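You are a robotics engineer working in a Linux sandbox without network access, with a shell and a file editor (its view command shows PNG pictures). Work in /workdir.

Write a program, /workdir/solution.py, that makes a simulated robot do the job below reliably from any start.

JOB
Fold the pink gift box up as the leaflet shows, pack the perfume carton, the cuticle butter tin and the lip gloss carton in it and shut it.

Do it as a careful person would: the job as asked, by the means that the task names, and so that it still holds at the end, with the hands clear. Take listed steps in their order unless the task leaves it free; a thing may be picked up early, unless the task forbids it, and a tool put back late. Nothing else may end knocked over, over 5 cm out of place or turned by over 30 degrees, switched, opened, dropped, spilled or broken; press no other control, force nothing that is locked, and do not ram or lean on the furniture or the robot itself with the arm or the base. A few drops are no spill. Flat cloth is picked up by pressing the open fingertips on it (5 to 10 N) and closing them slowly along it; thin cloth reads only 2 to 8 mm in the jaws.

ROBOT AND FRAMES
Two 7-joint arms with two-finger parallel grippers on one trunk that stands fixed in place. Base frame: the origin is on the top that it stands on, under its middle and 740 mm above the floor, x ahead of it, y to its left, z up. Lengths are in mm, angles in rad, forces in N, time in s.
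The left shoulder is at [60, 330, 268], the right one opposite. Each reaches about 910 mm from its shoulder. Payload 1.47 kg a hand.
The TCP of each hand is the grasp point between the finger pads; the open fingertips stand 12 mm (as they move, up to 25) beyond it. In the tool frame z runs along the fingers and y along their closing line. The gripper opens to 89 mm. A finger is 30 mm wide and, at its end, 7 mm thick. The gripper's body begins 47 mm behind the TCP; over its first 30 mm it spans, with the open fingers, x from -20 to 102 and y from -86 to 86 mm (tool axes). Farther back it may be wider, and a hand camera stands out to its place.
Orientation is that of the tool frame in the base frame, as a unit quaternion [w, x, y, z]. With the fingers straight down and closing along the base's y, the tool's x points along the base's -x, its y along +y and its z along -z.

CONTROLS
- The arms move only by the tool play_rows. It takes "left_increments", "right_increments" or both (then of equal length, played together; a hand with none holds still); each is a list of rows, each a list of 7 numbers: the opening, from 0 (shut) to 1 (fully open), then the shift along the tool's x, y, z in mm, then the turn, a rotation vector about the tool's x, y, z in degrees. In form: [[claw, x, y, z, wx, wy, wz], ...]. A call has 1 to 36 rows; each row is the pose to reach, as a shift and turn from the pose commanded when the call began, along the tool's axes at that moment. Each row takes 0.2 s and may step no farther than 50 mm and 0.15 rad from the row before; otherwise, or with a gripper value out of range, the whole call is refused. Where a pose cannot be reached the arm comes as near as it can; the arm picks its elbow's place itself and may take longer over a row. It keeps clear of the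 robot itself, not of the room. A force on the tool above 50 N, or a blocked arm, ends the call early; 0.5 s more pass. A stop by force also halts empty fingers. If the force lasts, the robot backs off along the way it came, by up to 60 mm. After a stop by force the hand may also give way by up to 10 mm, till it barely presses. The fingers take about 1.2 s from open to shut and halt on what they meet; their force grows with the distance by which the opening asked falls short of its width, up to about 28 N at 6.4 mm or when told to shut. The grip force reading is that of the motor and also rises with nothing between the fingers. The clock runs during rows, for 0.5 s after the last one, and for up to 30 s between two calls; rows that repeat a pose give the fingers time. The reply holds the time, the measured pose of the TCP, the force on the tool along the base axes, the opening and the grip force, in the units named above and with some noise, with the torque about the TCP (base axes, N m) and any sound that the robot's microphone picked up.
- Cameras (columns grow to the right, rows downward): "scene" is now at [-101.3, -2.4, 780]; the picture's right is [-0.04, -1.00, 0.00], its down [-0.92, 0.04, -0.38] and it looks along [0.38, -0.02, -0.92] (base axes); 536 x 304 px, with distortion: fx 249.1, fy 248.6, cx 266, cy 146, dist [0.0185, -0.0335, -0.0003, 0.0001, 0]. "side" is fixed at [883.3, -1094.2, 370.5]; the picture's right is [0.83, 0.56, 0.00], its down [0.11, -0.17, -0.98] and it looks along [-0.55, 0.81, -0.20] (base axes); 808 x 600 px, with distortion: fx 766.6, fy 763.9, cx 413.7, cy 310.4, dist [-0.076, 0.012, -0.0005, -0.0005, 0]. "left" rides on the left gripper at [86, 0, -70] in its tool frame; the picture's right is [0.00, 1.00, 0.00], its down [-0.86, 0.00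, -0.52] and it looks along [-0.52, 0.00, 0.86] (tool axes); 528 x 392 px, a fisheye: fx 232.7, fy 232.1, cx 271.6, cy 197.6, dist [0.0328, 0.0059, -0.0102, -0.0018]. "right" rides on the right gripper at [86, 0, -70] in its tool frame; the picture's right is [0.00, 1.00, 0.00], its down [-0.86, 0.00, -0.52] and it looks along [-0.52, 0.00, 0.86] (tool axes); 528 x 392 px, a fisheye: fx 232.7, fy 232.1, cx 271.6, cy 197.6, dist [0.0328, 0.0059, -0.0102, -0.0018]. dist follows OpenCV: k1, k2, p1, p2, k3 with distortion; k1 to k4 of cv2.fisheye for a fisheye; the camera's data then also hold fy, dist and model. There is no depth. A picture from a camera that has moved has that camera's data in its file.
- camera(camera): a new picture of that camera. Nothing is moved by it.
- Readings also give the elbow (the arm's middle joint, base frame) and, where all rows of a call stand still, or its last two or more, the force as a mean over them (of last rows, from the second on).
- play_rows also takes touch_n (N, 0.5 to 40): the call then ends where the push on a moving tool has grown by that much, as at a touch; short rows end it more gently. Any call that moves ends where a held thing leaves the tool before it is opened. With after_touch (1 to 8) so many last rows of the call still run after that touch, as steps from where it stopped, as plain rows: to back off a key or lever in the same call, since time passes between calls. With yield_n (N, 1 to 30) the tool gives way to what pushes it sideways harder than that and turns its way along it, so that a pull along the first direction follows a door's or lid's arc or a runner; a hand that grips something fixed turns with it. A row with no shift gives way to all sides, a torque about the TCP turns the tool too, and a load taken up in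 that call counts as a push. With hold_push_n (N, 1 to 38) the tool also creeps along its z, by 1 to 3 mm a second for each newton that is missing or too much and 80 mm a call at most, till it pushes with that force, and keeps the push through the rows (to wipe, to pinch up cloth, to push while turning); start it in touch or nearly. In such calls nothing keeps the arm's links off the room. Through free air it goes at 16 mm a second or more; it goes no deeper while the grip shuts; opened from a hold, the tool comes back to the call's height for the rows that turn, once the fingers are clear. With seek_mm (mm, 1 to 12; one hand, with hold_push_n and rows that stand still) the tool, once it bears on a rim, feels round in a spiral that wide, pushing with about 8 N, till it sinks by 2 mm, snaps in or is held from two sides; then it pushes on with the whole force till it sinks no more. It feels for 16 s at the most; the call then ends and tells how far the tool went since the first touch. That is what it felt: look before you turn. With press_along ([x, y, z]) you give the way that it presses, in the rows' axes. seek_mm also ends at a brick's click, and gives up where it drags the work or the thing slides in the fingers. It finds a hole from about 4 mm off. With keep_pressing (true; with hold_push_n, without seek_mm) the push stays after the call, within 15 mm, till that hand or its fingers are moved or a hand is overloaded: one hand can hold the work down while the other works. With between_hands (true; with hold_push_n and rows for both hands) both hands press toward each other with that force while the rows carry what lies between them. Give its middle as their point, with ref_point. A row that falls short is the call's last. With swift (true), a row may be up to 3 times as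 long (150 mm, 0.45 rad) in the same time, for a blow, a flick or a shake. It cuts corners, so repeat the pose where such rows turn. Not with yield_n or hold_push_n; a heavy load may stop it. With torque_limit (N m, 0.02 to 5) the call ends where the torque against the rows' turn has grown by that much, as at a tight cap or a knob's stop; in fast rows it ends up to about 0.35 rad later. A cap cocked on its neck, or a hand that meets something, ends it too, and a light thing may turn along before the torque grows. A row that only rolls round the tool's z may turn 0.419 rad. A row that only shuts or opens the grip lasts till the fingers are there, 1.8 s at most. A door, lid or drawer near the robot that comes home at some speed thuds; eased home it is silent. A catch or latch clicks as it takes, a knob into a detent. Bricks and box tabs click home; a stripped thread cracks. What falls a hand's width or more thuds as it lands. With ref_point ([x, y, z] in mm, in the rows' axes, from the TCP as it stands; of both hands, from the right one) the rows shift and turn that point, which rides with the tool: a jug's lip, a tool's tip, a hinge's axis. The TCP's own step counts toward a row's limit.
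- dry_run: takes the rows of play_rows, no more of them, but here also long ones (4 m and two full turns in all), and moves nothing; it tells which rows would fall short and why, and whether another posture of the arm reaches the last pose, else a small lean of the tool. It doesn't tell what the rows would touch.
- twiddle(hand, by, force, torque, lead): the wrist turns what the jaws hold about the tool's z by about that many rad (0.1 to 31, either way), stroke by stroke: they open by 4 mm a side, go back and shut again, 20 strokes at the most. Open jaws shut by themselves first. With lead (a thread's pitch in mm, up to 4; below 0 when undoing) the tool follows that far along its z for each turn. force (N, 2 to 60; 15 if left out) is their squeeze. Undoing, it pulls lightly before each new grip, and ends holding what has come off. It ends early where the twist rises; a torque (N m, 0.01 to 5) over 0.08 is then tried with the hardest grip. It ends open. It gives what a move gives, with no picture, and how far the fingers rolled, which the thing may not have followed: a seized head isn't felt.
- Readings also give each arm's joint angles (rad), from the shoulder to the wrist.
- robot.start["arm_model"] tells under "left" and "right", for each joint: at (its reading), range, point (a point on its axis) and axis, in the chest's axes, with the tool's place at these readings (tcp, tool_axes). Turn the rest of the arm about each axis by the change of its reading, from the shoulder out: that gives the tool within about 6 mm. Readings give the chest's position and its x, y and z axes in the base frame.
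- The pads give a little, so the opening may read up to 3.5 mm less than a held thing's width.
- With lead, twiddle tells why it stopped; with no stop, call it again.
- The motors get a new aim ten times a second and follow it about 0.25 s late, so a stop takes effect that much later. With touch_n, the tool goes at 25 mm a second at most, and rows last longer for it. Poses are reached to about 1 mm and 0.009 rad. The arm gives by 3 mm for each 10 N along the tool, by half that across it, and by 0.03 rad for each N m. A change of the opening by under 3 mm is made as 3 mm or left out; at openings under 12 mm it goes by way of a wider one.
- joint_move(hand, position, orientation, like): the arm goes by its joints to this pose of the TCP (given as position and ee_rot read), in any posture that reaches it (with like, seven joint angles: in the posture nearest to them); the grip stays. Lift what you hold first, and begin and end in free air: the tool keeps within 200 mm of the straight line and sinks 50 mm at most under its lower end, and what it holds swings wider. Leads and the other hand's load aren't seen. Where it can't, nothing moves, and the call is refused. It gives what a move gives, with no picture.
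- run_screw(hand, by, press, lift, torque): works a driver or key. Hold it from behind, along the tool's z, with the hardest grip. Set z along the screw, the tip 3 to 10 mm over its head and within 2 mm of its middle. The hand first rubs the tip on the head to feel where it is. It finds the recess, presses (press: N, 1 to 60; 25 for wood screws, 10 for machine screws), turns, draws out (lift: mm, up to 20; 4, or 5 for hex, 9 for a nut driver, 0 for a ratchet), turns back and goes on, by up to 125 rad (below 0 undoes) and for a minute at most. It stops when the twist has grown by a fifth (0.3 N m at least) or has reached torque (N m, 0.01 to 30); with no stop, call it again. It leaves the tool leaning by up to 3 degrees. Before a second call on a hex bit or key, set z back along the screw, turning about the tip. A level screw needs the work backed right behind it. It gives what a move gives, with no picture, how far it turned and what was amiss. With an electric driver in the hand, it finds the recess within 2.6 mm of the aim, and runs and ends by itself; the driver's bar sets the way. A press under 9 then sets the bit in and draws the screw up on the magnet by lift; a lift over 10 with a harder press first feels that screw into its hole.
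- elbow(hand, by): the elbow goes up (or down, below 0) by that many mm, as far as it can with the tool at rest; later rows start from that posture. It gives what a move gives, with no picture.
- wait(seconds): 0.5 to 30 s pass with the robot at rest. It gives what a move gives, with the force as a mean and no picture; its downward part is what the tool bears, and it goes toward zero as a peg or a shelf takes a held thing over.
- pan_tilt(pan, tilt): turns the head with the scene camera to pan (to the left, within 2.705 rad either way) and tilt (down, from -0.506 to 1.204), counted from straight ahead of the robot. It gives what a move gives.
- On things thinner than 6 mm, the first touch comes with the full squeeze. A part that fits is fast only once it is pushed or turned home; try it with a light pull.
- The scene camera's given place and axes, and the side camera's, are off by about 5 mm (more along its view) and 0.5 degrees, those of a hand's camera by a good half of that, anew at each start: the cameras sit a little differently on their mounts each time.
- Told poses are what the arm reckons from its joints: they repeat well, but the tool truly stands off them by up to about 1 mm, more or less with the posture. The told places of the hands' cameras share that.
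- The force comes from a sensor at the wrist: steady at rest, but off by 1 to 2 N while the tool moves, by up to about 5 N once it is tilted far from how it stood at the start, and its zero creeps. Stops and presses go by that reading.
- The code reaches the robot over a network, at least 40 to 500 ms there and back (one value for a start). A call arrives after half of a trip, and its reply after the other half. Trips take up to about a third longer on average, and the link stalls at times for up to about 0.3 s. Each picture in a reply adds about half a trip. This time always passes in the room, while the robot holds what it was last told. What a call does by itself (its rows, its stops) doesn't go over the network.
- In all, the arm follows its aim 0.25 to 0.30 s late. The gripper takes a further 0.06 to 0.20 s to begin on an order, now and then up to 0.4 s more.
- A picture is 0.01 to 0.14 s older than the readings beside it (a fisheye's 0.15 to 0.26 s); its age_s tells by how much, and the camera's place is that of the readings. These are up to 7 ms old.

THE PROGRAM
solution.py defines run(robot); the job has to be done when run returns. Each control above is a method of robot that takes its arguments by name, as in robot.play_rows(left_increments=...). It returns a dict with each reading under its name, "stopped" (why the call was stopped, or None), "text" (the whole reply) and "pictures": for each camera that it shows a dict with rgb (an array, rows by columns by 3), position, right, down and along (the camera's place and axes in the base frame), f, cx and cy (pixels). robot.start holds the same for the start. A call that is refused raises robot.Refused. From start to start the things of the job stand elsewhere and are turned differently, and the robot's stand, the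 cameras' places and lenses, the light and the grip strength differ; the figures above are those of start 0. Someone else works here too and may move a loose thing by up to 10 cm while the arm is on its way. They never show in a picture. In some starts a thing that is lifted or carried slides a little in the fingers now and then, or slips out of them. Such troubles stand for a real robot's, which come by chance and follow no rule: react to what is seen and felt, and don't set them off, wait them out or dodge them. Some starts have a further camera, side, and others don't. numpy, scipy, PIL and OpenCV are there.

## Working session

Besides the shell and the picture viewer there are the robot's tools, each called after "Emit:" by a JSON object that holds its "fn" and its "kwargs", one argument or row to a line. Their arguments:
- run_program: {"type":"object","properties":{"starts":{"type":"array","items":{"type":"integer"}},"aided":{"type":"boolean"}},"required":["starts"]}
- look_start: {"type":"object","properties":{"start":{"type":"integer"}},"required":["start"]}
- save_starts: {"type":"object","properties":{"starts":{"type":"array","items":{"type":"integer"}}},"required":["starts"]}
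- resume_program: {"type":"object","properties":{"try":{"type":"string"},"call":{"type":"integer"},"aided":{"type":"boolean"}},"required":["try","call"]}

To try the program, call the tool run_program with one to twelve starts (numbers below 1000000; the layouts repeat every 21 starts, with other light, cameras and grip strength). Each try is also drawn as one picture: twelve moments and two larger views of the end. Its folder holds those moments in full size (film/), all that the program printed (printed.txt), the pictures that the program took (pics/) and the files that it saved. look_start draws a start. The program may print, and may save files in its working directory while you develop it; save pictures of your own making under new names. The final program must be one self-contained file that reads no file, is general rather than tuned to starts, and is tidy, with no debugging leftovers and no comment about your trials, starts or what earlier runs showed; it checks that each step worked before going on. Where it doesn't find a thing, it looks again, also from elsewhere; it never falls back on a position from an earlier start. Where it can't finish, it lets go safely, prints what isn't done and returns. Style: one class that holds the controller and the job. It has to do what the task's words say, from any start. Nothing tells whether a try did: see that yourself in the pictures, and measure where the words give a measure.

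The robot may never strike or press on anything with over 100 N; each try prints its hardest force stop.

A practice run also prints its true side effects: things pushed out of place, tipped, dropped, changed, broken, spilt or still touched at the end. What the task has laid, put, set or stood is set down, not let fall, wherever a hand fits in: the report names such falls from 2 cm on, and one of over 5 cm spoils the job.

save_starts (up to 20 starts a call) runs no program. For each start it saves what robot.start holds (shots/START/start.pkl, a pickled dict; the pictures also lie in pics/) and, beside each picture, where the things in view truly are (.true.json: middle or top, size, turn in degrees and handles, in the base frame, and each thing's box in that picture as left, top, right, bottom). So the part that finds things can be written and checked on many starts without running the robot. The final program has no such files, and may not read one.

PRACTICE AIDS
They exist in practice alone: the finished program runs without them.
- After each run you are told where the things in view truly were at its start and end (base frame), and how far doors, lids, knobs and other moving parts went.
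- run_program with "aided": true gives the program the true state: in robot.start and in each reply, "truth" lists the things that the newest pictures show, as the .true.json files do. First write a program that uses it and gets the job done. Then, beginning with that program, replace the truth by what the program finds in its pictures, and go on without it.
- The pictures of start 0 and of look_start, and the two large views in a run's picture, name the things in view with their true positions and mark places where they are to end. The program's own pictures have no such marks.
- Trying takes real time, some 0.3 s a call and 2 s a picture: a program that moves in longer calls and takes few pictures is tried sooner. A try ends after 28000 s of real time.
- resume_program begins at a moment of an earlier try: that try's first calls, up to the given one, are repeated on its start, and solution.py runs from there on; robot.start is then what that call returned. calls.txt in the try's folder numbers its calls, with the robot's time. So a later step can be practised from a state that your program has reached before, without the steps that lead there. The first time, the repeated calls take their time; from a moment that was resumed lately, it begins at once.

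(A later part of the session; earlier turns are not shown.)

```bash
cd /workdir; cat src/c_plan.py
```

```text
    # ---- Planning

    @staticmethod
    def posture(hand, pose):
        """Balls (x, y, z, radius) round an arm with its elbow up, the wrist's roll, and how strained it is."""
        p, R, shoulder = pose.p, pose.R, SHOULDER[hand]
        along = R[..., 2]
        hub = p - along * WRIST_BACK
        level = unit(cross(along, cross(Z, hub - shoulder)))
        aside = level
        for _ in range(8):
            wrist = hub - aside * WRIST_ASIDE
            distance = np.linalg.norm(wrist - shoulder, axis=-1, keepdims=True)
            line = (wrist - shoulder) / distance
            left = unit(cross(Z, line))
            ahead = np.clip((distance ** 2 + UPPER_ARM ** 2 - FOREARM ** 2) / (2 * distance), -UPPER_ARM, UPPER_ARM)
            elbow = shoulder + line * ahead + cross(line, left) * np.sqrt(UPPER_ARM ** 2 - ahead ** 2)
            fore = unit(wrist - elbow)
            bend = fore - along * dot(fore, along)[..., None]
            aside = unit(aside + unit(bend + .12 * level) * np.sign(dot(bend, level) + .12)[..., None])
        pivot, upper = cross(aside, along), unit(elbow - shoulder)
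        roll = np.degrees(np.arctan2(dot(cross(aside, R[..., 0]), -along), dot(aside, R[..., 0])))
        distance = distance[..., 0]
        strain = (shortfall(-distance, -600, 25) + shortfall(distance, 190, 20) + shortfall(-abs(roll), -140, 12)
                  + shortfall(dot(pivot, left), .6, .25) + shortfall(dot(bend, level), .3, .25)
                  + shortfall(np.linalg.norm((wrist - shoulder)[..., :2], axis=-1), 150, 25)
                  + shortfall(-abs(heading(line)), -135, 15) + shortfall(p[..., 0], 120, 110))
        half = pose.o / 2
        tool = [(0, s * y, z, r) for s in (1, -1) for y, z, r in
                ((half + 4, 10, 16), (half + 6, -16, 19), (28 + .7 * half, -52, 25), (17, -82, 38), (17, -125, 40))]
        tool = np.array(tool + [(-42, 0, -101, 26), (92, 0, -82, 26), (55, 0, -125, 18),
                                (0, 0, -170, 44), (0, 0, -212, 45), (0, 0, -250, 45)], float)
        outside, inside = np.sign(shoulder[1]) * left, -np.sign(shoulder[1]) * pivot
        forward = dot(elbow - shoulder, cross(left, Z))[..., None] - 52
        sway = np.maximum(.15 * forward, -.35 * forward)  # The elbow may be off its plane by so much.
        links = [(wrist, 46), ((wrist + hub) / 2, 44), (wrist + 60 * inside, 42), (wrist - 70 * fore + 55 * inside, 40)]
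        links += [(elbow + fore * d, 48) for d in (80, 145, 210, 280)]
        links += [(elbow, 65), (elbow + (80 + sway) * outside, 45), (elbow + (65 + sway) * outside + 70 * fore, 45)]
        links += [(shoulder + upper * d, 55) for d in (110, 175, 240)]
        links += [(shoulder - 80 * outside, 50), (shoulder - 65 * outside + 80 * upper, 46)]
        links += [(0 * p + shoulder - Z * d, 58) for d in (0, 70, 140, 210)]
        centres = np.concatenate([p[..., None, :] + tool[:, :3] @ np.swapaxes(R, -1, -2),
                                  np.stack([centre for centre, _ in links], -2)], -2)
        radii = np.r_[tool[:, 3], [radius for _, radius in links]]
        return np.concatenate([centres, np.broadcast_to(radii[:, None], centres.shape[:-1] + (1,))], -1), roll, strain

    def arm(self, hand):
        return self.posture(hand, self.measured(hand))[0]

    @staticmethod
    def gap(a, b):
        """Least distance between two sets of balls."""
        a, b = np.float32(a), np.float32(b)
        apart = -2 * b[..., :3] @ np.swapaxes(a[..., :3], -1, -2)
        apart += dot(a[..., :3], a[..., :3])[..., None, :] + 1
        apart += dot(b[..., :3], b[..., :3])[..., None]
        np.sqrt(apart, out=apart)
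        apart -= b[..., 3:]
        return (apart.min(-2) - a[..., 3]).min(-1).astype(float)

    def arm_gap(self, a, b):
        """Least distance between two arms, but for that between the two grippers."""
        return np.minimum(self.gap(a[..., 13:, :], b), self.gap(a, b[..., 13:, :]))

    @staticmethod
    def local(points, place):
        """Points of the base frame in the frame of a thing at (x, y, yaw)."""
        return (points - [place[0], place[1], 0]) @ turn(Z, place[2])

    def off_edges(self, points):
        return (np.array(TABLE) / 2 - abs(self.local(points, self.table)[..., :2])).min(-1)

    def off_walls(self, points):
        """How far points are from the table's back and ends, where walls stand."""
        q, (length, depth) = self.local(points, self.table), TABLE
        return np.minimum(length / 2 - abs(q[..., 0]), depth / 2 - q[..., 1])

    def off_leaflet(self, points, place):
        (width, length), q, slope = LEAFLET, self.local(points, place), turn(X, SLOPE) @ Y
        nearest = np.clip(q[..., :1], -width / 2, width / 2) * X + np.clip(q @ slope, 0, length)[..., None] * slope
        under = (q @ cross(X, slope) < 0) & (q[..., 1:] < length * slope[1:] + [60, 0]).all(-1)
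        return np.where(under, abs(q[..., 0]) - width / 2, np.linalg.norm(q - nearest, axis=-1))

    def off_tray(self, points):
        beyond = abs(self.local(points, self.tray)) - [TRAY[0] / 2, TRAY[1] / 2, 24]
        return np.linalg.norm(np.maximum(beyond, 0), axis=-1) + np.minimum(beyond[..., :2].max(-1), 0) * (
            beyond[..., 2] < 0)

    def clearances(self, hand, balls):
        """Room round an arm: to the walls, the leaflet, the post, its own foot, the other arm's foot and the tray."""
        centres, radii = balls[..., :-4, :3], balls[..., :-4, 3]
        slack = np.r_[np.zeros(radii.shape[-1] - 3), 45, 45, 45]  # The balls round the shoulder are larger than it is.
        return np.stack([(self.off_walls(centres) - radii).min(-1) - self.caution,
                         (self.off_leaflet(centres, self.leaflet) - radii + slack).min(-1) - self.caution,
                         self.gap(balls[..., :-4, :], POST), self.gap(balls[..., :16, :], balls[..., -7:, :]),
                         self.gap(balls[..., :20, :], COLUMN[OTHER[hand]]),
                         (self.off_tray(centres[..., :16, :]) - radii[..., :16]).min(-1)], -1)

    def arm_cost(self, hand, pose, at=None):
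        """Cost of the strain on an arm and of its nearness to all but the thing that it works `at`, and the balls round it."""
        balls, _, strain = self.posture(hand, pose)
        return strain + crowding(self.clearances(hand, balls) + 1e3 * np.array([0, at == 'leaflet', 0, 0, 0, at == 'tray'])), balls

    def box_cost(self, points, places):
        """Cost of having the box, with these points, at these places."""
        world, feet = spread(points, places), np.vstack([grid((-75, 75), (-40, 40)), points.mean(0) + Y * 20])
        standing = world[..., points[:, 2] > 8, :]
        cost = (shortfall(self.off_edges(spread(feet, places)).min(-1), 22, 8)
                + shortfall(self.off_walls(world).min(-1), 15, 10) + shortfall(self.off_tray(world).min(-1), 22, 10)
                + sum(shortfall(self.off_leaflet(world, place).min(-1), 25, 12) for place in (self.leaflet, *self.reserved)))
        if standing.size:
            balls = np.concatenate([standing, 0 * standing[..., :1]], -1)
            room = self.gap(balls, np.vstack([POST[:8], COLUMN['left'][:3], COLUMN['right'][:3]]))
            cost = cost + shortfall(room, 15, 15) + shortfall(room, 3, 4)
        return cost

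    def card(self, radius, places=None):
        """Balls along all edges and creases of the box, where it is or at some other places."""
        if places is None:
            points = rim(BLANK, box_frames(self.box_state()))[::2]
        else:
            points = spread(box_points(self.folds), places).reshape(-1, 3)
        return np.c_[points, np.full(len(points), radius)]

    @staticmethod
    def stack(poses):
        return Pose(np.array([pose.p for pose in poses]), np.array([pose.R for pose in poses]),
                    max(pose.o for pose in poses))

    def route(self, hand, target, other=None, rounds=35):
        """The safest way found that rises, swings round the arm's own axis and comes down, and its cost.

        A way has six stations, each a radius, bearing, height, roll and tilt. The best of some plain ways are varied
        at random for a number of rounds. `other` is the pose of the other hand, if that counts as being in the way.
        """
        start, axis, ends = self.goal[hand], SHOULDER[hand] * [1, 1, 0], []
        joint = np.degrees(self.reading[hand + '_joint angles'][6]) * (1 if hand == 'left' else -1)
        for pose, wound in ((start, joint), (target, self.posture(hand, target)[1])):
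            tilt = unit(cross(-Z, pose.R[:, 2])) * np.degrees(np.arccos(np.clip(-pose.R[2, 2], -1, 1)))
            bearing = heading(pose.p - axis)
            roll = heading(Rotation.from_rotvec(-np.radians(tilt)).apply(pose.R[:, 0])) - bearing
            ends.append([np.linalg.norm((pose.p - axis)[:2]), bearing, pose.p[2], wound + wrap(roll - wound), *tilt[:2]])
        blend = np.array([np.interp(range(25), (0, 4, 8, 16, 20, 24), station) for station in np.eye(6)]).T
        card = self.card(30 if self.picked else 5)
        other = other and self.posture(OTHER[hand], other)[0]

        def poses_along(ways):
            out, bearing, z, roll, *tilt = np.moveaxis(blend @ ways, -1, 0)
            lean = Rotation.from_rotvec(np.radians(np.stack([*tilt, 0 * z], -1)).reshape(-1, 3)).as_matrix()
            return Pose(axis + np.stack([out * cos(bearing), out * sin(bearing), z], -1),
                        lean.reshape(*z.shape, 3, 3) @ turn(Z, bearing + roll) @ aim(X), max(start.o, target.o))

        def costs_of(ways):
            poses = poses_along(ways)
            balls, _, strain = self.posture(hand, poses)
            room = [self.clearances(hand, balls), (balls[..., :16, 2] - balls[..., :16, 3]).min(-1),
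                    self.gap(balls[..., :24, :], card)]
            room += [] if other is None else [self.gap(balls[..., :13, :], other[:13]), self.arm_gap(balls, other)]
            room, steps = np.dstack(room), np.linalg.norm(np.diff(poses.p, axis=1), axis=-1)
            # Near the ends, no more room is asked for than there is. But no way may end in the other arm.
            there = room[:, [0, -1]]
            there[:, 1, 8:] = np.maximum(there[:, 1, 8:], 10)
            enough = np.minimum(*(there[:, [k]] + .12 * np.linalg.norm(poses.p - poses.p[:, [k]], axis=-1)[..., None] for k in (0, -1)))
            strain -= np.maximum(*(strain[:, [k]] * np.linspace(1 + k, -k, len(blend)) for k in (0, -1)))
            cost = np.maximum(strain, 0) + crowding(room, enough) + (shortfall(self.off_edges(poses.p), 50, 40) if self.picked else 0)
            return cost.max(1) + cost.mean(1) + steps.sum(1) / 5000 + np.square(np.diff(ways[..., 3:], axis=1) / 300).sum((1, 2))
        ways = np.tile(ends[0] + np.outer((0, 0, .25, .75, 1, 1), np.subtract(ends[1], ends[0])), (28, 1, 1))
        for way, (height, radius) in zip(ways, itertools.product((0, 140, 220, 290, 360, -110, -190), (0, 220, 320, 440))):
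            way[1:5, 2] = np.maximum(way[1:5, 2], height) if height >= 0 else -height
            way[2:4, 0] = radius or way[2:4, 0]
        costs, chance = costs_of(ways), np.random.default_rng(0)
        for count, size in enumerate(np.resize(np.geomspace(1, .3, min(rounds, 7)), rounds)):
            if costs.min() < 1 + count // 7 * .4:
                break
            best = np.argsort(costs)[:4]
            trials = np.repeat(ways[best], 10, 0)
            trials[:, 1:5] += size * chance.normal(0, (90, 18, 90, 35, 14, 14), (40, 4, 6)) * (chance.random((40, 4, 6)) < .3)
            ways, costs = np.vstack([ways[best], trials]), np.r_[costs[best], costs_of(trials)]
        way = poses_along(ways[costs.argmin()])
        return [Pose(way.p[k], way.R[k], target.o if k > 4 or hand in self.busy else start.o) for k in range(2, 25, 2)], costs.min()

    def stand_aside(self, hand, needed, wanted, shun=None):
        """Park a hand clear of everything, also of the balls `needed`, if it can of those `wanted`, and off a spot."""
        spots = [Pose(SHOULDER[hand] * [1, 1, 0] + [out * cos(bearing), out * sin(bearing), z],
                      aim((cos(bearing), sin(bearing))), self.goal[hand].o)
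                 for bearing in range(-105, 106, 15) for out in (280, 350, 420, 490, 560) for z in (220, 290, 360, 430)]
        spots.append(self.goal[hand])
        cost, balls = self.arm_cost(hand, self.stack(spots))
        cost[-1] = 0
        things = (needed, wanted, self.card(0), self.arm(OTHER[hand]))
        gaps = np.array([[self.gap(arm, thing) for thing in things] for arm in balls])
        cost = (2 * cost + shortfall(gaps, (90, 90, 110, 60), (28, 55, 60, 12)).sum(1)
                + np.linalg.norm(self.stack(spots).p - self.goal[hand].p, axis=-1) / 2000)
        if shun is not None:
            cost = cost + shortfall(np.linalg.norm(self.stack(spots).p - shun, axis=-1), 250, 100)
        best, bar = None, cost[-1] - .3
        for k in sorted(np.argsort(cost[:-1])[:14:2], key=lambda k: cost[k] + self.route(hand, spots[k], None, 0)[1] / 2)[:4]:
            if cost[k] + .7 < bar:
                route, danger = self.route(hand, spots[k], self.measured(OTHER[hand]), 5)
                if danger < 6 and danger + cost[k] < bar:
                    best, bar = (route, danger), danger + cost[k]
        if best:
            self.fly(hand, *best)

    def rate(self, ways, shapes, places, limit=np.inf):
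        """Cost of a step with the box at each of these places, up to a limit, and the way and hand that work best.

        A way has the poses of the hand that works and of the one that holds (or None), in the box frame. `shapes`
        are crease angles that the box goes through.
        """
        if len(places) > 4000:
            parts = [self.rate(ways, shapes, part, limit) for part in np.array_split(places, 2)]
            return np.r_[parts[0][0], parts[1][0]], parts[0][1] + parts[1][1]
        base = self.box_cost(np.vstack([box_points({**self.folds, **shape}) for shape in ({}, *shapes)]), places)
        base += 3 * nearness(places, self.shunned, 45, 20)
        options = list(itertools.product(ways, HANDS))
        costs, choices = np.full(len(places), float(limit)), np.zeros(len(places), int)
        for number, (way, hand) in enumerate(options):
            cost, work = base + way.get('extra', {}).get(hand, 0), way['work']
            jobs = [(OTHER[hand], pose) for pose in (backed(way['hold'], 75), way['hold'])] if way.get('hold') else []
            jobs += [(hand, work[k]) for k in sorted(set(np.linspace(0, len(work) - 1, 6).round().astype(int)))]
            jobs += [(hand, backed(work[0], 30)), (hand, backed(work[-1], 60))]
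            low = [tip for _, pose in jobs for tip in [pose.p + pose.R[:, 2] * reach(pose.o)] if tip[2] < 7]
            if low:
                cost += shortfall(self.off_edges(spread(np.array(low), places)).min(-1), 15, 8)
            alive, worst, holder = np.arange(len(places)), np.zeros(len(places)), []
            for k, (mover, pose) in enumerate(jobs):
                live = (cost + worst)[alive] < costs[alive]
                alive, holder = alive[live], [balls[live] for balls in holder]
                extra, balls = self.arm_cost(mover, placed(pose, places[alive]))
                if mover != hand:
                    holder.append(balls)
                    cost[alive] += .6 * extra
                    continue
                if holder:
                    extra += risk(self.arm_gap(balls, holder[1]) - 22, 20)
                if holder and k >= len(jobs) - 2:  # Before and after the work, the holding hand is drawn back too.
                    extra += shortfall(self.arm_gap(balls, holder[0]), 30, 12)
                worst[alive] = np.maximum(worst[alive], extra)
            alive = alive[(cost + worst)[alive] < costs[alive]]
            costs[alive], choices[alive] = (cost + worst)[alive], number
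        return costs, [options[number] for number in choices]

    def stroke_cost(self, hand, poses, at=None):
        wound = abs(np.diff(self.posture(hand, poses)[1])).max() > 150
        return self.arm_cost(hand, poses, at)[0].max() + 50 * wound

    def dangers(self):
        """Cost of having the box, as it is now, at each of the planner's places."""
        points = box_points(self.folds)
        return np.minimum(np.hstack([self.box_cost(points, part) for part in np.array_split(PLACES, 12)]), CEILING)

    def wall_grips(self):
        """The grips on the front wall, each with its hand, and what they cost with the box at each of the planner's places."""
        grips = [(hand, tip_at((u, -54, 34), aim(camera), 34.)) for hand in HANDS for u in (-45, 45) for camera in (X, -X)]
        costs = np.full((len(grips), len(PLACES)), 4 * CEILING, np.float32)
        for part in np.array_split(np.flatnonzero(self.off_edges(PLACES * [1, 1, 0]) > 45), 12):
            for cost, (hand, grip) in zip(costs, grips):
                cost[part] = np.maximum(*(self.arm_cost(hand, placed(pose, PLACES[part]))[0] for pose in (grip, backed(grip, 50))))
        return grips, costs

    def carry_plan(self, ways, shapes):
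        """Work out what a step costs from anywhere if the box is first slid along by its front wall, in one grip or several.

        Returns a function that gives the next slide, if the cost from there on is under a limit.
        """
        (grips, strains), dangers = self.wall_grips, self.dangers()
        arrived, free = np.full(len(PLACES), 2 * CEILING), (dangers < CEILING) & (strains.min(0) < CEILING)
        arrived[free] = self.rate(ways, shapes, PLACES[free], 2 * CEILING)[0]
        toll = np.pad(((strains + dangers) / 6 + 50 * ~free).reshape(-1, *LATTICE, 24), [(0, 0), (1, 1), (1, 1), (0, 0)], constant_values=50)
        arrived = np.pad(arrived.reshape(*LATTICE, 24), [(1, 1), (1, 1), (0, 0)], constant_values=50)
        steps = np.indices((3, 3, 3)).reshape(3, -1).T - 1
        lengths = np.linalg.norm(steps * [.03, .03, .06], axis=1) + ~steps.any(1)
        ahead = arrived + 3 * toll
        for _ in range(70):
            stay = np.minimum(arrived, .8 + (ahead + 3 * toll).min(0)) + 3 * toll
            ahead = np.minimum(stay, toll + grey_erosion(ahead, structure=-lengths.reshape(1, 3, 3, 3), mode='wrap'))

        def next_slide(limit):
            cell = np.round((self.place - PLACES[0]) / STEPS).astype(int) + [1, 1, 0]
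            cells = [cell + step for step in steps]
            options = [(ahead[(k, *cell % arrived.shape)] + self.stroke_cost(hand, placed(grip, np.array([self.place, near]))) / 2
                        + self.tried[hand] + 2 * self.tried[k], k, n)
                       for k, (hand, grip) in enumerate(grips) for n, cell in enumerate(cells)
                       for near in [(cell - [1, 1, 0]) * STEPS + PLACES[0]]]
            cost, k, n = min(options)
            path = [cells[n]]
            while ahead[(k, *path[-1] % arrived.shape)] < stay[(k, *path[-1] % arrived.shape)] - 1e-4 and len(path) < 70:
                path.append(path[-1] + steps[np.argmin(ahead[(k, *((path[-1] + steps) % arrived.shape).T)] + lengths)])
            path = np.vstack([self.place, (np.array(path) - [1, 1, 0]) * STEPS + PLACES[0]])
            path[1:-1] = (path[:-2] + path[1:-1] + path[2:]) / 3
            self.note('plan', 'carry', float(cost), path[-1])
            return functools.partial(self.carry, k, path) if cost < limit else None
        return next_slide

    def slide_plan(self, ways, shapes):
        """Work out what a step costs from anywhere if the flat blank is first dragged and twisted stroke by stroke.

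        Returns a function that gives the next stroke, if the cost from there on is under a limit.
        """
        def read(table, places):
            table = table.reshape(*LATTICE, -1)
            at = (places - PLACES[0]) / STEPS
            return map_coordinates(np.dstack([table, table[..., :1]]), [at[..., 0], at[..., 1], at[..., 2] % table.shape[2]],
                                   order=1, cval=CEILING)

        def efforts(places, spots, shift, twist, danger):
            stops = np.array([slid(places, spots[0], shift * part, twist * part) for part in (0, 1 / 3, 2 / 3, 1)])
            hold = [read(table, spread(spots, stops[[0, -1]])).max(0).min(-1) for table in holds]
            return stops[-1], .15 + danger(stops[1:]).max(0) * .6 + np.minimum(*hold) / 2
        points, floor, holds, visited = box_points(self.folds), PLACES[PLACES[:, 2] == 0], [], []
        for hand in HANDS:
            outward = turn(Z, heading(floor - SHOULDER[hand]) + np.array([[-50], [0], [50]])) @ aim(X)
            cost = self.arm_cost(hand, Pose(floor + 0 * outward[..., 0] + Z * 15, outward, OPEN))[0].mean(0)
            holds.append(np.minimum(cost + shortfall(self.off_edges(floor), 65, 15), CEILING))
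        dangers = self.dangers()
        ahead, free = self.rate(ways, shapes, PLACES, 5)[0], dangers < CEILING
        ahead[ahead == 5] = CEILING
        strokes = [(DRAG_SPOTS, size * np.array([cos(a), sin(a), 0]), 0)
                   for size in (20, 55, 100) for a in np.arange(0, 360, 45 if size < 30 else 22.5)]
        strokes += [(spot[None], np.zeros(3), twist) for spot in TWIST_SPOTS for twist in (-45, -30, -15, 15, 30, 45)]
        links = [efforts(PLACES[free], *stroke, functools.partial(read, dangers)) for stroke in strokes]
        for ends, cost in links * 7:
            ahead[free] = np.minimum(ahead[free], cost + read(ahead, ends))
        strokes += [(DRAG_SPOTS, shift, 0) for shift in grid(*[np.arange(-35, 36, 10)] * 2)]
        strokes += [(spot[None], np.zeros(3), twist) for spot in TWIST_SPOTS for twist in (-37, -22, -8, 8, 22, 37)]

        def next_stroke(limit):
            visited.append(self.place)
            ends, costs = map(np.array, zip(*(efforts(self.place, *stroke, functools.partial(self.box_cost, points))
                                              for stroke in strokes)))
            costs += np.minimum(read(ahead, ends), self.rate(ways, shapes, ends, CEILING)[0])
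            costs += .4 * nearness(ends, visited, 22, 8)
            self.note('plan', 'slide', float(costs.min()), self.place)
            return functools.partial(self.drag, *strokes[costs.argmin()]) if costs.min() < limit else None
        return next_stroke
```

```bash
cd /workdir; cat src/a_base.py
```

```text
"""Folds the pink gift box, packs the three presents and shuts the lid.

Box frame: u runs along the floor's long side, v from the front wall to the lid, z up. Lengths are in mm and
angles in degrees. Every step is a set of hand poses in that frame; a planner picks the hands and the place on
the table where the step can be done, and the box is looked at before and after it.
"""
import contextlib
import functools
import itertools
import re
from collections import Counter, namedtuple

import cv2
import numpy as np
from scipy.linalg import block_diag
from scipy.ndimage import grey_erosion, map_coordinates
from scipy.spatial.transform import Rotation

Pose = namedtuple('Pose', 'p R o')  # TCP position, tool axes, opening
Solid = namedtuple('Solid', 'thickness points outs plates')
Fit = namedtuple('Fit', 'state mounts covariance share latest count')  # shares of the outline in sight that were found

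X, Y, Z = np.eye(3)
HANDS = ('left', 'right')
CAMERAS = (*HANDS, 'scene')
OTHER = {'left': 'right', 'right': 'left'}
SHOULDER = {'left': np.array([60., 330, 268]), 'right': np.array([60., -330, 268])}
WORKPLACE = np.array([350., 0, 20])  # the middle of the area in which both hands work well
UPPER_ARM, FOREARM, WRIST_BACK, WRIST_ASIDE = 297.7, 351.2, 247., 76.
OPEN = 88.7
CARD = 3.
INSIDE = np.array([86., 53, 63])  # half the length and width of the room in the box, and its height
LEAFLET, SLOPE = (420., 305.5), 60.2  # width and length of the leaning board, and its slope
TABLE, TRAY = (1220., 810.), (240., 130.)
EDGE_NOISE, MODEL_NOISE = 1.3, 1.2  # how far a seen edge may be off, in pixels, and a reckoned one, in mm

# The presents: their size and their way into the box. Each station of that way has the present's u and v, its height
# over the floor, its tilt toward the box's middle and its twist.
Present = namedtuple('Present', 'length width height way')
PRESENTS = {
    'perfume carton': Present(70, 36, 18, ((-24, 0, 80, 8, 0), (-26, 2, 14, 12, 0), (-30, 6, 4, 14, 0), (-52, 10, 3, 15, 0))),
    'cuticle butter tin': Present(47, 47, 17, ((17, 6, 80, 3, 0), (18, 14, 14, 3, 0), (18, 16, 4, 3, 0), (3, 22, 3, 0, 0))),
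    'lip gloss carton': Present(95, 20, 17, ((14, -4, 80, 4, 45), (14, -4, 29, 4, 45), (36, 0, 29, 10, 0), (54, 0, 26, 14, 0),
                                             (54, 2, 4, 14, 0), (55, 9, 3, 14, 0))),
}

# Spots where open fingertips press on the flat blank to drag it, and to twist it (on small panels, which turn
# easily), and the share of the fingertips' way and turn that the blank follows.
DRAG_SPOTS = np.array([(0, 0, 0), (0, 85, 0), (0, 160, 0)], float)
TWIST_SPOTS = np.array([(u, v, 0) for u in (114, -114) for v in (130, 42, -42)], float)
DRAG_SHARE, TWIST_SHARE = .65, .34

# Places (x, y, yaw) of the box that the planner tries, and the cost from which it takes them all to be equally bad.
STEPS, LATTICE, CEILING = np.array([20., 20, 15]), (36, 51), 12.
PLACES = np.indices((*LATTICE, 24)).reshape(3, -1).T * STEPS + [-60, -500, 0]

# Balls (x, y, z, radius) round the camera post, and round the room that an arm takes up over its own foot.
POST = np.array([(0, 0, 25, 52), (28, 0, 55, 48), (60, 0, 100, 32), (0, 0, 100, 40), (-85, 0, 100, 40)]
                + [(15 - .23 * z, 0, z, 30) for z in range(160, 800, 55)], float)
COLUMN = {hand: np.array([(*SHOULDER[hand][:2], z, 62 if z < 200 else 100) for z in range(30, 600, 70)])
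          for hand in HANDS}

# The least and the ample clearance of an arm, each with the shortfall that costs 1: to the walls, the leaflet, the
# post, its own foot, the other arm's foot and the tray, and on its way also to the table, the box, the other hand and its arm.
CLEARANCES = np.array([(14, 3, 55, 45), (30, 15, 90, 90), (25, 11, 75, 75), (45, 10, 75, 75), (30, 15, 90, 90), (15, 8, 0, 90),
                       (45, 10, 0, 90), (25, 10, 0, 90), (30, 10, 70, 75), (55, 10, 95, 75)], float)


def _panels():
    """Panels of the blank, parents first: name -> (parent, point on the crease, way out from it, outline)."""
    def span(u, v0, v1):
        return [(-u, v0), (u, v0), (u, v1), (-u, v1)]
    panels = {
        'floor': (None, (0, 0), (0, 0), span(93.3, -54, 54)),
        'front': ('floor', (0, -54), (0, -1), span(90, -117, -54)),
        'back': ('floor', (0, 54), (0, 1), span(90, 54, 117)),
        'lid': ('back', (0, 117), (0, 1), span(82, 117, 221.4)),
        'tuck': ('lid', (0, 221.4), (0, 1), span(82, 221.4, 278)),
    }
    ear = [(90, 57), (139, 57), (139, 98), (120, 113), (90, 113)]
    sides = {
        'front ear': ('front', 90, [(u, -v) for u, v in ear]),
        'back ear': ('back', 90, ear),
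        'outer': ('floor', 93.3, [(93.3, -54), (156.3, -54), (156.3, 54), (93.3, 54)]),
        'top': ('outer', 156.3, [(156.3, -51), (163.3, -51), (163.3, 51), (156.3, 51)]),
        'inner': ('top', 163.3, [(163.3, -51), (225, -48), (225, 48), (163.3, 51)]),
        'wing': ('lid', 82, [(82, 120), (103, 128), (124, 148), (139, 175), (139, 198), (82, 217)]),
    }
    for side in (1, -1):
        for name, (parent, crease, outline) in sides.items():
            parent = (parent, side) if parent in sides else parent
            panels[name, side] = (parent, (side * crease, 0), (side, 0), [(side * u, v) for u, v in outline])
    return panels


PANELS = _panels()
CREASES = list(PANELS)[1:]


class Failed(Exception):
    """The job cannot go on."""


class Blocked(Exception):
    """A move did not get where it was meant to."""


def dot(a, b):
    return np.einsum('...i,...i', a, b)


def cross(a, b):
    a, b = np.asarray(a), np.asarray(b)
    return a.take((1, 2, 0), -1) * b.take((2, 0, 1), -1) - a.take((2, 0, 1), -1) * b.take((1, 2, 0), -1)


def unit(v):
    v = np.asarray(v, float)
    return v / np.sqrt(dot(v, v) + 1e-18)[..., None]


def wrap(angle):
    return (angle + 180) % 360 - 180


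def heading(v):
    return np.degrees(np.arctan2(v[..., 1], v[..., 0]))


def cos(angle):
    return np.cos(np.radians(angle))


def sin(angle):
    return np.sin(np.radians(angle))


def turn(axis, angle):
    """Matrix that turns about an axis, for one angle or for many."""
    skew, angle = cross(np.eye(3), unit(axis)), np.asarray(angle)[..., None, None]
    return np.eye(3) + sin(angle) * skew + (1 - cos(angle)) * skew @ skew


def shortfall(value, wanted, scale):
    """Cost that grows as a clearance falls below what is wanted."""
    return (np.maximum(np.subtract(wanted, value), 0) / scale) ** 2


def risk(gap, wanted):
    """Cost of a gap: slight where it is ample, and steep below what is wanted."""
    return shortfall(gap, wanted, wanted / 2) + shortfall(gap, 3 * wanted, 3 * wanted)


def crowding(room, enough=np.inf):
    """Cost of the clearances in CLEARANCES' order. None needs to be more than `enough`."""
    least, steep, ample, gentle = CLEARANCES[:room.shape[-1]].T
    return (shortfall(room, np.minimum(least, enough), steep) + shortfall(room, np.minimum(ample, enough), gentle)).sum(-1)


def nearness(places, others, distance, angle):
    """For each place, about how many of the others lie within a distance and an angle of it."""
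    apart = places[:, None] - np.reshape(others, (-1, 3))
    return np.exp(-np.sum((apart[..., :2] / distance) ** 2, -1) - (wrap(apart[..., 2]) / angle) ** 2).sum(1)


def aim(camera, lean=(0, 0)):
    """Axes of a tool that points down with its camera toward `camera`, its rear end leaning toward u and v."""
    z = -unit([np.tan(np.radians(lean[0])), np.tan(np.radians(lean[1])), 1])
    x = np.array([camera[0], camera[1], 0.])
    x = unit(x - z * (x @ z))
    return np.column_stack([x, cross(z, x), z])


def reach(opening):
    """How far the fingertips stand beyond the TCP."""
    return np.sqrt(55 ** 2 - (opening / 2 - 8.9) ** 2) - 29.7


def tip_at(point, R, opening=0., x=0., y=0.):
    """Pose that brings the spot (x, y) of the fingertips' plane to `point`."""
    return Pose(np.asarray(point, float) - R @ [x, y, reach(opening)], R, opening)


def shifted(pose, by):
    return pose._replace(p=pose.p + by)


def backed(pose, distance):
    """A pose drawn back along its fingers."""
    return shifted(pose, -pose.R[..., 2] * distance)


def placed(pose, place):
    """A pose of the box frame in the base frame, for one place (x, y, yaw) of the box or for many."""
    place = np.asarray(place, float)
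    B = turn(Z, place[..., 2])
    return Pose(B @ pose.p + place * [1, 1, 0], B @ pose.R, pose.o)


def spread(points, place):
    """Points of the box frame in the base frame, for one place of the box or for many."""
    place = np.asarray(place, float)
    return points @ np.swapaxes(turn(Z, place[..., 2]), -1, -2) + (place * [1, 1, 0])[..., None, :]


def slid(places, spot, shift, twist):
    """Places of the box after it has been shifted, and twisted about one of its spots."""
    twisted = places + Z * twist
    return twisted + shift + (spread(spot[None], places) - spread(spot[None], twisted))[..., 0, :]


def panel_frames(folds):
    """Turn and shift that take each panel from the flat blank to its place at these crease angles."""
    frames = {None: (np.eye(3), np.zeros(3))}
    for name, (parent, crease, out, _) in PANELS.items():
        R, t = frames[parent]
        angle = folds.get(name, 0)
        if angle:
            hinge, fold = np.array([*crease, CARD / 2]), turn(cross([*out, 0], Z), angle)
            R, t = R @ fold, t + R @ (hinge - fold @ hinge)
        frames[name] = (R, t)
    return frames


def box_points(folds):
    """Corners, edge middles and middles of all panels."""
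    points = []
    for name, (R, t) in panel_frames(folds).items():
        if name:
            corners = np.array([(u, v, CARD / 2) for u, v in PANELS[name][3]])
            points.append(np.vstack([corners, (corners + np.roll(corners, 1, 0)) / 2, corners.mean(0)]) @ R.T + t)
    points = np.vstack(points)
    return points[np.unique(np.round(points / 18), axis=0, return_index=True)[1]]
```

```bash
cd /workdir; cat src/e_job.py | head -380
```

```text
    # ---- Ways of touching the card

    @staticmethod
    def at_edge(hinge, out, radius, angle, lag=0., lean=0., kink=0.):
        """Shut fingers with their narrow side behind a flap's edge, and their tips `lag` past that edge."""
        out = np.array([*out, 0.])
        edge = np.array([*hinge, CARD / 2]) + radius * (out * cos(angle) + Z * sin(angle))
        slope = min(lean, 90 - angle - kink)
        point = edge - lag * (out * sin(slope) + Z * cos(slope)) + (out * sin(angle) - Z * cos(angle)) * CARD / 2
        point[2] = max(point[2], 2.5 + 30 * sin(lean))
        return tip_at(point, aim(out, out * lean), x=-15)

    def behind(self, panel, spot, R, folds):
        """Shut fingers against the outer face of a panel, at a spot (u, v) of the flat blank."""
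        turned, shift = panel_frames({**self.folds, **folds})[panel]
        normal = np.clip(-4 * R.T @ turned[:, 2], -1, 1)
        return tip_at(turned @ [*spot, 0] + shift, R, x=-15 * normal[0], y=-11 * normal[1])

    def prepare(self, ways, shapes=()):
        """Bring the box to a place where one of the ways can be done. Returns that way and the working hand."""
        flat, planner = self.folds['front'] < 60, None
        for attempt in range(30 if flat else 6):
            (cost,), (choice,) = self.rate(ways, shapes, self.place[None])
            self.note('plan', cost, choice[1], self.place, choice[0].get('side'))
            limit, move = cost - .6 - attempt * (.05 if flat else .4), None
            if limit > .2 and self.folds['lid'] < 15:  # A lid that has begun to come down leaves no grip on the front wall.
                planner = planner or (self.slide_plan if flat else self.carry_plan)(ways, shapes)
                move = planner(limit)
            if move is None:
                break
            move()
            self.look()
        if move or cost > CEILING:
            raise Blocked('the box does not come to a place where the hands can work on it')
        return choice

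    def carry(self, number, path):
        """Slide the box along a path of places in one of the grips on its front wall."""
        hand, hold = self.wall_grips[0][number]
        poses = [placed(hold, place) for place in path]
        self.tried.update([hand, number])
        self.travel(hand, backed(poses[0], 50), [*poses, backed(poses[-1], 50)], self.card(0, path[::2]))
        self.tried.subtract([hand, number])
        self.confirm(hand)
        self.take_wall(hand, hold)
        self.move(hand, *(placed(hold._replace(o=0), place) for place in path[1:]), step=20, rest=1)
        self.place = path[-1]
        self.grip(hand, hold.o)
        self.withdraw(hand, 50)

    def drag(self, spots, shift, twist):
        """Press the open fingertips on one of the spots of the flat blank, and shift or twist it. It lags behind."""
        parts, options = np.linspace(0, 1, 5), []
        for hand, spot, roll in itertools.product(HANDS, spots, range(0, 360, 180 if twist else 45)):
            ways, turns = ((parts - (1 - share) / 2) / share for share in (DRAG_SHARE, TWIST_SHARE))
            places = spread(spot[None], self.place) + np.outer(ways, shift) + np.outer(self.place[2] + roll + turns * twist, Z)
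            poses = placed(tip_at(Z * CARD, aim(X), OPEN), places)
            cost = max(self.stroke_cost(hand, backed(poses, height)) for height in (0, 60))
            cost += shortfall(self.off_edges(poses.p).min(), 60, 15) + 2 * self.tried[hand]
            cost += np.linalg.norm(poses.p[0] - self.goal[hand].p) / 2000 + (1 - poses.R[0, :, 0] @ self.goal[hand].R[:, 0]) / 10
            options.append((cost, hand, spot, [Pose(p, R, OPEN) for p, R in zip(poses.p, poses.R)]))
        options = sorted(options, key=lambda option: option[0])
        cost, hand, spot, poses = min((option for option in options[:5] if option[0] < options[0][0] + 3),
                                      key=lambda option: option[0] + self.route(option[1], backed(option[3][0], 60), None, 2)[1] / 2)
        self.note('plan', 'drag', cost, hand, spot, shift, twist)
        self.tried[hand] += 1
        self.travel(hand, shifted(poses[0], Z * 60), [*poses, backed(poses[-1], 60)])
        self.tried[hand] -= 1
        self.move(hand, shifted(poses[0], Z * 10), rest=1)
        self.touch(hand, -Z * 18)
        self.move(hand, self.goal[hand], rest=3, hold_push_n=10)
        self.place = slid(self.place, spot, shift, twist)
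        self.move(hand, *(shifted(pose, self.goal[hand].p - poses[0].p) for pose in poses[1:]), step=7, hold_push_n=10)
        strain, balls = self.arm_cost(hand, backed(self.goal[hand], 150))
        self.withdraw(hand, 150 if strain < cost + 1 and self.gap(balls, self.arm(OTHER[hand])) > 50 else 60)

    def slide_leaflet(self, target):
        """Grip the leaflet by its top edge and take it to another place, just off the table and a little way back from the box."""
        path = np.vstack([self.leaflet, np.linspace(self.leaflet, target, 5) + turn(Z, self.table[2]) @ Y * 15, target])
        options = []
        for hand, along, side, lean in itertools.product(HANDS, range(-150, 151, 25), (1, -1), (0, 15, 30)):
            tip = turn(X, SLOPE) @ [along, LEAFLET[1] - 38, -1]
            grip = tip_at(tip, turn(X, SLOPE - 90) @ aim(side * X, (-side * lean, 0)))._replace(o=OPEN)
            cost = max(self.stroke_cost(hand, placed(grip, path), 'leaflet'),
                       self.stroke_cost(hand, placed(shifted(grip, Z * 90), path[[0, -1]])))
            options.append((cost + (along / 120) ** 2 + (lean / 40) ** 2, hand, grip))
        cost, hand, grip = min(options, key=lambda option: option[0])
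        self.note('plan', 'leaflet', cost, hand, grip.p, grip.R[:, 0], target)
        if cost > CEILING:
            raise Blocked('the leaflet is out of reach')
        poses = [placed(grip, place) for place in path]
        outline = np.vstack([rim(BOARD, lying(0, SLOPE)(place))[::4] for place in path])
        self.travel(hand, shifted(poses[0], Z * 90), poses, np.c_[outline, np.zeros(len(outline))])
        self.busy.add(hand)
        if self.move(hand, poses[0], step=12, touch_n=3):
            raise Blocked('the fingers did not come down over the leaflet')
        self.move(hand, *(poses[0]._replace(o=opening) for opening in np.linspace(40, 0, 9)), rest=2)
        self.note('gripped', self.measured(hand).o)
        if not .5 < self.measured(hand).o < 10:
            raise Blocked('the leaflet is not between the fingers')
        if self.move(hand, *(shifted(pose, Z * 6)._replace(o=0) for pose in poses), step=5, touch_n=12):
            raise Blocked('something is in the way of the leaflet')
        self.leaflet = target
        self.note('slid', self.measured(hand).o)
        self.move(hand, poses[-1]._replace(o=0), step=2, rest=2)
        self.note('stood', self.measured(hand).o)
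        self.grip(hand, OPEN)
        self.move(hand, shifted(poses[-1], Z * 90), step=20, rest=1)
        self.settle(hand)
        self.busy.discard(hand)

    def confirm(self, hand):
        """Check from where a hand is that nobody has moved the box since the last look."""
        state = self.box_state()
        fit = self.fit([self.view(hand)], BLANK, box_frames, 'pink', state, np.r_[3, 3, 1.5, np.full(len(CREASES), 1.5)])
        self.note('confirm', hand, fit)
        moved = fit.count > 30 and (fit.share < .3 or np.linalg.norm((fit.state - state)[:3] * [1, 1, 2]) > 7)
        if moved and self.tried['alarm'] < 2:  # After two looks that found it in place, this one picture is the one at fault.
            self.tried['alarm'] += 1
            raise Blocked('the box is not where it was')

    def take_places(self, hand, start, hold, force=0):
        """Bring one hand to where its work starts. The other one presses on the box with `force`, or else grips it."""
        holder = OTHER[hand]
        above = {hand: placed(start, self.place), holder: placed(backed(hold, 75), self.place)}
        first = max(HANDS, key=lambda h: self.route(h, above[h], above[OTHER[h]], 0)[1] + .5 * (h == holder))
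        self.travel(first, above[first], [placed(hold, self.place)] * (first == holder))
        self.busy.add(first)
        if first == hand:
            self.travel(holder, above[holder])
        self.confirm(holder)
        if force:
            self.follow(holder, [backed(shifted(hold, Z * 14), 20), shifted(hold, Z * 14)], rest=1)
            self.press(holder, force)
        else:
            self.take_wall(holder, hold)
        if first == holder:
            self.travel(hand, above[hand])
        self.busy.discard(hand)

    def take_wall(self, hand, hold):
        self.follow(hand, [backed(hold, 42)])
        self.approach(hand, hold, 'front', 'back')
        self.grip(hand, 0)
        self.busy.add(hand)

    def approach(self, hand, pose, *creases):
        """Go to a pose of the box frame. Nothing is in the way unless one of these creases is not at its angle."""
        if self.follow(hand, [pose], step=12, touch_n=7):
            self.expect(dict.fromkeys(creases, (None, 25)))
            raise Blocked(f'something is in the way of the {hand} hand')

    def let_up(self, hand):
        self.anchor = None
        if self.reading[hand + '_gripper_force'] > 15 and self.measured(hand).o > 1:
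            self.grip(hand, 34)
        self.settle(hand)
        self.withdraw(hand)

    def lift_edge(self, hand, hinge, out, radius, top, push):
        """Raise a flat flap by friction: push on its edge and swing the fingertip up round its crease.

        Returns whether the flap is still felt at the top of the swing.
        """
        outward = turn(Z, self.place[2]) @ [*out, 0]
        self.follow(hand, [shifted(self.at_edge(hinge, out, radius + 7, 0), Z * 3)], rest=2)
        zero = self.force(hand)
        self.touch(hand, -Z * 12, 2)
        level, give = self.goal[hand], self.give(hand)
        wanted = outward * (push + 1) + Z * 3
        self.move(hand, shifted(level, -outward * 7 - Z * .5), shifted(level, -outward * 7 - .7 * give @ wanted),
                  step=5, rest=1)
        self.load(hand, wanted, zero)
        start = shifted(self.goal[hand], give @ (Z * 3 + outward * push))
        rays = [outward * cos(angle) + Z * sin(angle) for angle in np.linspace(0, top, 7)[1:]]
        self.move(hand, *(shifted(start, (ray - outward) * radius - give @ ray * push) for ray in rays), rest=2)
        return (self.force(hand) - zero) @ outward > 2.5

    # ---- The steps of the leaflet

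    def fold_front(self):
        ways = []
        for side, camera in itertools.product((1, -1), (X, -X)):
            sweep = [self.at_edge((-side * 30, -54), -Y[:2], 61, angle, 15) for angle in range(14, 151, 8)]
            flick = self.at_edge((side * 50, -54), -Y[:2], 70, 0)
            ways.append(dict(side=side, sweep=sweep, work=[flick, sweep[0], sweep[9], sweep[-1]],
                             hold=tip_at((side * 58, 22, CARD), aim(camera, (side * 22, 8)))))
        way, hand = self.prepare(ways, [{'front': 90}])
        self.take_places(hand, shifted(way['work'][0], Z * 50), way['hold'], 25)
        flat = self.folds['front'] < 10
        self.expect({'front': (86, 10), **{('front ear', side): (-8, 8) for side in (1, -1)}})
        if flat and not self.lift_edge(hand, (way['side'] * 50, -54), -Y[:2], 63, 42, 11):
            raise Blocked('the front wall slipped off the fingertip')
        clear = shifted(self.at_edge((way['side'] * 50, -54), -Y[:2], 78, 0), Z * 3)
        sweep = way['sweep']
        self.follow(hand, [shifted(clear, Z * 35), clear, clear, shifted(sweep[0], -Y * 14), *sweep], rest=1)
        self.note('pushed')
        self.wait(8)
        self.follow(hand, [*sweep[:8:-1], shifted(sweep[9], -Y * 25), shifted(sweep[9], -Y * 25 + Z * 50)])
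        self.let_up(OTHER[hand])

    def lift_tuck(self):
        ways = [dict(u=u, work=[self.at_edge((u, 221.4), Y[:2], 63, angle) for angle in (0, 50)],
                     hold=tip_at((u, 168, CARD), aim(camera, (lean, -18))))
                for u in (-45, 45) for camera in (X, -X, -Y) for lean in (-15, 15)]
        way, hand = self.prepare(ways)
        self.take_places(hand, shifted(way['work'][0], Z * 50), way['hold'], 25)
        self.expect({'tuck': (24, 10)})
        self.lift_edge(hand, (way['u'], 221.4), Y[:2], 56.6, 52, 11)
        self.wait(3)
        self.follow(hand, [shifted(way['work'][1], Y * 35), shifted(way['work'][1], Y * 35 + Z * 30)])
        self.let_up(OTHER[hand])

    def fold_back(self):
        """Swing the back wall up by the tuck flap's edge, then push it on over by the lid."""
        ways = []
        for side, u, (spot, lean) in itertools.product((1, -1), (0, 55), ((155, 25), (203, 6))):
            hinge = (side * u, 54)
            up = [self.at_edge(hinge, Y[:2], 218, angle, 16, np.interp(angle, (20, 70), (25, 0)), 22)
                  for angle in range(6, 115, 6)]
            over = [self.at_edge(hinge, Y[:2], np.interp(angle, (90, 125, 144), (167, 135, 120)), angle, 28,
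                                 np.interp(angle, (55, 105), (25, 0))) for angle in range(42, 145, 6)]
            ways.append(dict(work=[shifted(up[0], Y * 16), *up, *over], up=up, over=over,
                             hold=tip_at((side * spot, 0, CARD), aim(side * X, (side * lean, 0)), OPEN)))
        way, hand = self.prepare(ways, [{'back': 45}, {'back': 90}, {'back': 135}])
        up, over = way['up'], way['over']
        self.take_places(hand, shifted(way['work'][0], Z * 50), way['hold'], 22)
        low = self.folds['back'] < 50
        self.expect({'back': (80, 10), 'lid': (0, 8), 'tuck': (None, 8),
                     **{(part, side): (None, 6) for part in ('back ear', 'wing') for side in (1, -1)}})
        if low:
            self.follow(hand, [way['work'][0]] * 4 + [up[0], *up], step=25)  # It pauses, so as not to cut the corner.
            self.note('up')
            self.wait(5)
            self.follow(hand, [*up[:7:-1], shifted(up[7], Y * 15)], step=25)
        self.follow(hand, over, step=25)
        self.note('over')
        self.wait(8)
        self.follow(hand, [*over[:4:-1], shifted(over[5], Y * 20 + Z * 10), shifted(over[5], Y * 20 + Z * 90)], step=25)
        self.let_up(OTHER[hand])

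    @staticmethod
    def far_holds(side):
        """Grips on the front wall, away from one side."""
        return [tip_at((-side * 50, -54, 34), aim(-side * X, (-side * lean, 0)), 34.) for lean in (5, 17)]

    def fold_ear(self, side, wall):
        """Turn an ear in, past square, so that it springs back to nearly square. `wall` is -1 in front, 1 behind."""
        ear = ('back ear' if wall > 0 else 'front ear', side)
        R = aim((side, -.36), (side * 42, -24)) if wall > 0 else aim(side * X, (side * 20, 0))
        sweep = [self.behind(ear, (side * 123, wall * (86 if wall > 0 else 80)), R, {ear: angle})
                 for angle in np.linspace(self.folds[ear] - 27, 144, 13)]
        sweep[0] = shifted(sweep[0], [side * 6, 8 * (wall > 0), 0])
        entry = shifted(sweep[0], [side * 45, 0, 30])
        back = [pose for pose in sweep[::-1] if side * (pose.p + pose.R[:, 2] * 25)[0] < 118][:6]
        way, hand = self.prepare([dict(work=[entry, *sweep], hold=hold) for hold in self.far_holds(side)])
        self.take_places(hand, entry, way['hold'])
        self.approach(hand, sweep[0], ear)
        self.expect({ear: (82, 10), PANELS[ear][0]: (None, 6), **({('wing', side): (None, 8), 'lid': (None, 4)} if wall > 0 else {})})
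        self.follow(hand, sweep[1:], step=20)
        self.note('ear')
        self.wait(8)
        self.follow(hand, back, step=20)
        self.withdraw(hand, 70)
        self.let_up(OTHER[hand])

    def lift_side(self, side):
        """Bend the end of a side flap up, so that a finger can get under it."""
        out = side * X[:2]
        work = [self.at_edge((side * 160, -12), out, radius, angle) for radius, angle in ((72, 0), (65, 60))]
        way, hand = self.prepare([dict(work=work, hold=hold) for hold in self.far_holds(side)])
        self.take_places(hand, shifted(work[0], Z * 50), way['hold'])
        self.expect({('outer', side): (None, 4), ('top', side): (3, 3), ('inner', side): (25, 10)})
        self.lift_edge(hand, (side * 160, -12), out, 65, 60, 8)
        self.wait(4)
        self.follow(hand, [shifted(work[1], side * X * 45), shifted(work[1], side * X * 45 + Z * 40)], step=25)
        self.let_up(OTHER[hand])

    def tip_lid_back(self):
        """Bend the lid back, so that it leaves room over the box."""
        ways = []
        for side in (1, -1):
            sweep = [self.at_edge((side * 55, 54), -Y[:2], 154, angle, 16) for angle in range(58, 131, 8)]
            sweep = [shifted(pose, Z * 63) for pose in sweep]
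            ways += [dict(work=[shifted(sweep[0], Z * 60), *sweep], hold=hold) for hold in self.far_holds(side)]
        way, hand = self.prepare(ways, [{'lid': -40}])
        self.take_places(hand, way['work'][0], way['hold'])
        self.expect({'lid': (-14, 10), 'tuck': (None, 6)})
        self.follow(hand, way['work'][1:], step=25)
        self.note('lid')
        self.wait(6)
        self.follow(hand, way['work'][::-1], step=30)
        self.let_up(OTHER[hand])

    @staticmethod
    def over_side(side, u, z, lean, opening=0.):
        """The hand across a side wall, leaning outward, with the edge of its inner finger's pad at (u, z)."""
        R = aim(-Y, (side * lean, -11))
        return tip_at((side * u, -10, z), R, opening, y=-np.sign(side * R[0, 1]) * opening / 2)

    def caging(self, side):
        """Poses in which the fingers close loosely round a side flap's inner wall, stand the flap up and let it sink back."""
        def along(outer, lean, opening, depth=22):
            out, across = np.array([sin(lean), cos(lean)]), np.array([-cos(lean), sin(lean)])
            crease = [93.3, CARD / 2] + 63 * np.array([cos(outer), sin(outer)]) + 7 * unit(out + 2 * np.array([cos(outer), sin(outer)]))
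            return self.over_side(side, *crease + depth * out + (opening - 3.5) * across, lean, opening)
        entry = [self.over_side(side, u, z, 44, 46.) for u, z in ((217, 82), (217, 43), (172, 43))]
        return (entry + [along(0, 44, opening) for opening in (46., 40., 34., 28., 22., 16., 11., 7.)]
                + [along(outer, 44 - outer / 2, 7.) for outer in range(12, 85, 12)]
                + [along(64, 14, 7.), along(45, 25, 7.), along(45, 25, 14.), along(45, 25, 14., 90)])

    def raising(self, side, outer):
        """Poses in which shut fingers push a half-raised side flap upright and come to stand on its ridge."""
        keys = []
        for angle in np.linspace(outer, 78, 4):
            turned, shift = panel_frames({('outer', side): angle, ('top', side): 10, ('inner', side): 35})['inner', side]
            u, _, z = turned @ [side * 171, 0, -6] + shift
            keys.append((side * u, z, np.interp(angle, (40, 78), (44, 18))))
        keys[:0] = [(keys[0][0] + out, keys[0][1] + up, keys[0][2]) for out, up in ((70, 20), (60, -15), (22, -15))]
        return [self.over_side(side, *key) for key in keys + [(91, 81, 18), (87, 76, 15)]]

    def rolling(self, side, outer):
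        """Poses in which one finger stands the outer wall up and the other one rolls the inner wall down behind it."""
        keys = [(93.3 + 48 * cos(angle) + 1.5 - 60, 1.5 + 48 * sin(angle) + 60, 45, 85) for angle in np.linspace(outer - 14, 90, 5)]
        keys += [(55, 82, 38, 51), (72, 70, 28, 26), (76, 61, 18, 21), (71, 53, 8, 25), (65, 41, 0, 31), (61, 28, 0, 35),
                 (62, 17, 0, 34), (67, 11, 0, 29), (76, 11, 0, 20), (84.8, 11, 0, 10)]
        poses = [self.over_side(side, *key) for key in keys]
        return [backed(poses[0], 55), *poses]

    def ear_hold(self, side):
        """A grip on a back ear."""
        lean = 90 - self.folds['back']
        return tip_at([side * 90, 54, CARD / 2] + turn(X, -lean) @ [0, -37, 24], aim(-Y, (0, lean - 22)), 44.)

    def clamp(self, hand, side):
        """From now on, reckon the box's place from a hand that grips one of its sides."""
        def pads():
            return backed(self.measured(hand), -15).p

        def place():
            yaw = self.place[2] + wrap(2 * (heading(self.measured(hand).R[:, 1]) - self.place[2])) / 2
            return np.r_[(pads() - turn(Z, yaw) @ spot)[:2], yaw]
        spot = [side * 90, self.local(pads(), self.place)[1], 0]
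        self.anchor = place

    def square_walls(self, hand, side, hold):
        """Swing the back wall upright by the gripped ear. Then grip the tips of both ears and press the box down.

        The ears are gripped so high above the floor that both walls stand square once the fingertips reach it.
        """
        hinge, swing = np.array([0, 54, CARD / 2]), turn(X, 89 - self.folds['back'])
        self.follow(hand, [Pose(hinge + swing @ (hold.p - hinge), swing @ hold.R, 0)], step=4, rest=3)
        self.note('nudged', self.measured(hand).o)
        self.grip(hand, hold.o)
        height = (13, 11.7, 14.3)[self.tried['ears'] % 3]
        self.follow(hand, [tip_at((side * 90, 2.5, height), aim(-Y, (0, -14)), hold.o)], rest=1)
        self.note('between')
        self.grip(hand, 0)
        gripped = self.measured(hand)
        if not 1.5 < gripped.o < 6:
            raise Blocked('the ears are not between the fingers')
        self.tried['ears'] += 1
        self.clamp(hand, side)
        self.move(hand, self.goal[hand], rest=16, hold_push_n=27, keep_pressing=True, press_along=(-Z @ gripped.R).tolist())
        self.note('square', self.measured(hand).p[2] - reach(0), self.measured(hand).p - gripped.p)

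    def roll_side(self, side):
        """Stand a side flap up, crease its ridge, roll it in over the ears and press its tabs home.

        The crease under the ridge is stiffer than the one beyond it, so it only bends when the ridge itself is pressed.
        """
        outer = self.folds['outer', side]
        creased = side in self.creased and outer > 30
        caging = self.caging(side) if outer < 30 else []
        raising = [] if creased else self.raising(side, 44 if caging else outer)
        rolling = self.rolling(side, outer if creased else 50)
        hold = tip_at((-side * 90, 0, 34), aim(-Y, (0, -14)), 40.) if self.locked else self.ear_hold(-side)
        way, hand = self.prepare([dict(work=caging + raising + rolling, hold=hold)])
        self.take_places(hand, way['work'][0], way['hold'])
        self.expect({'front': (None, 5), 'back': (None, 8), 'lid': (None, 5), ('outer', side): (55, 20), ('top', side): (50, 20),
```

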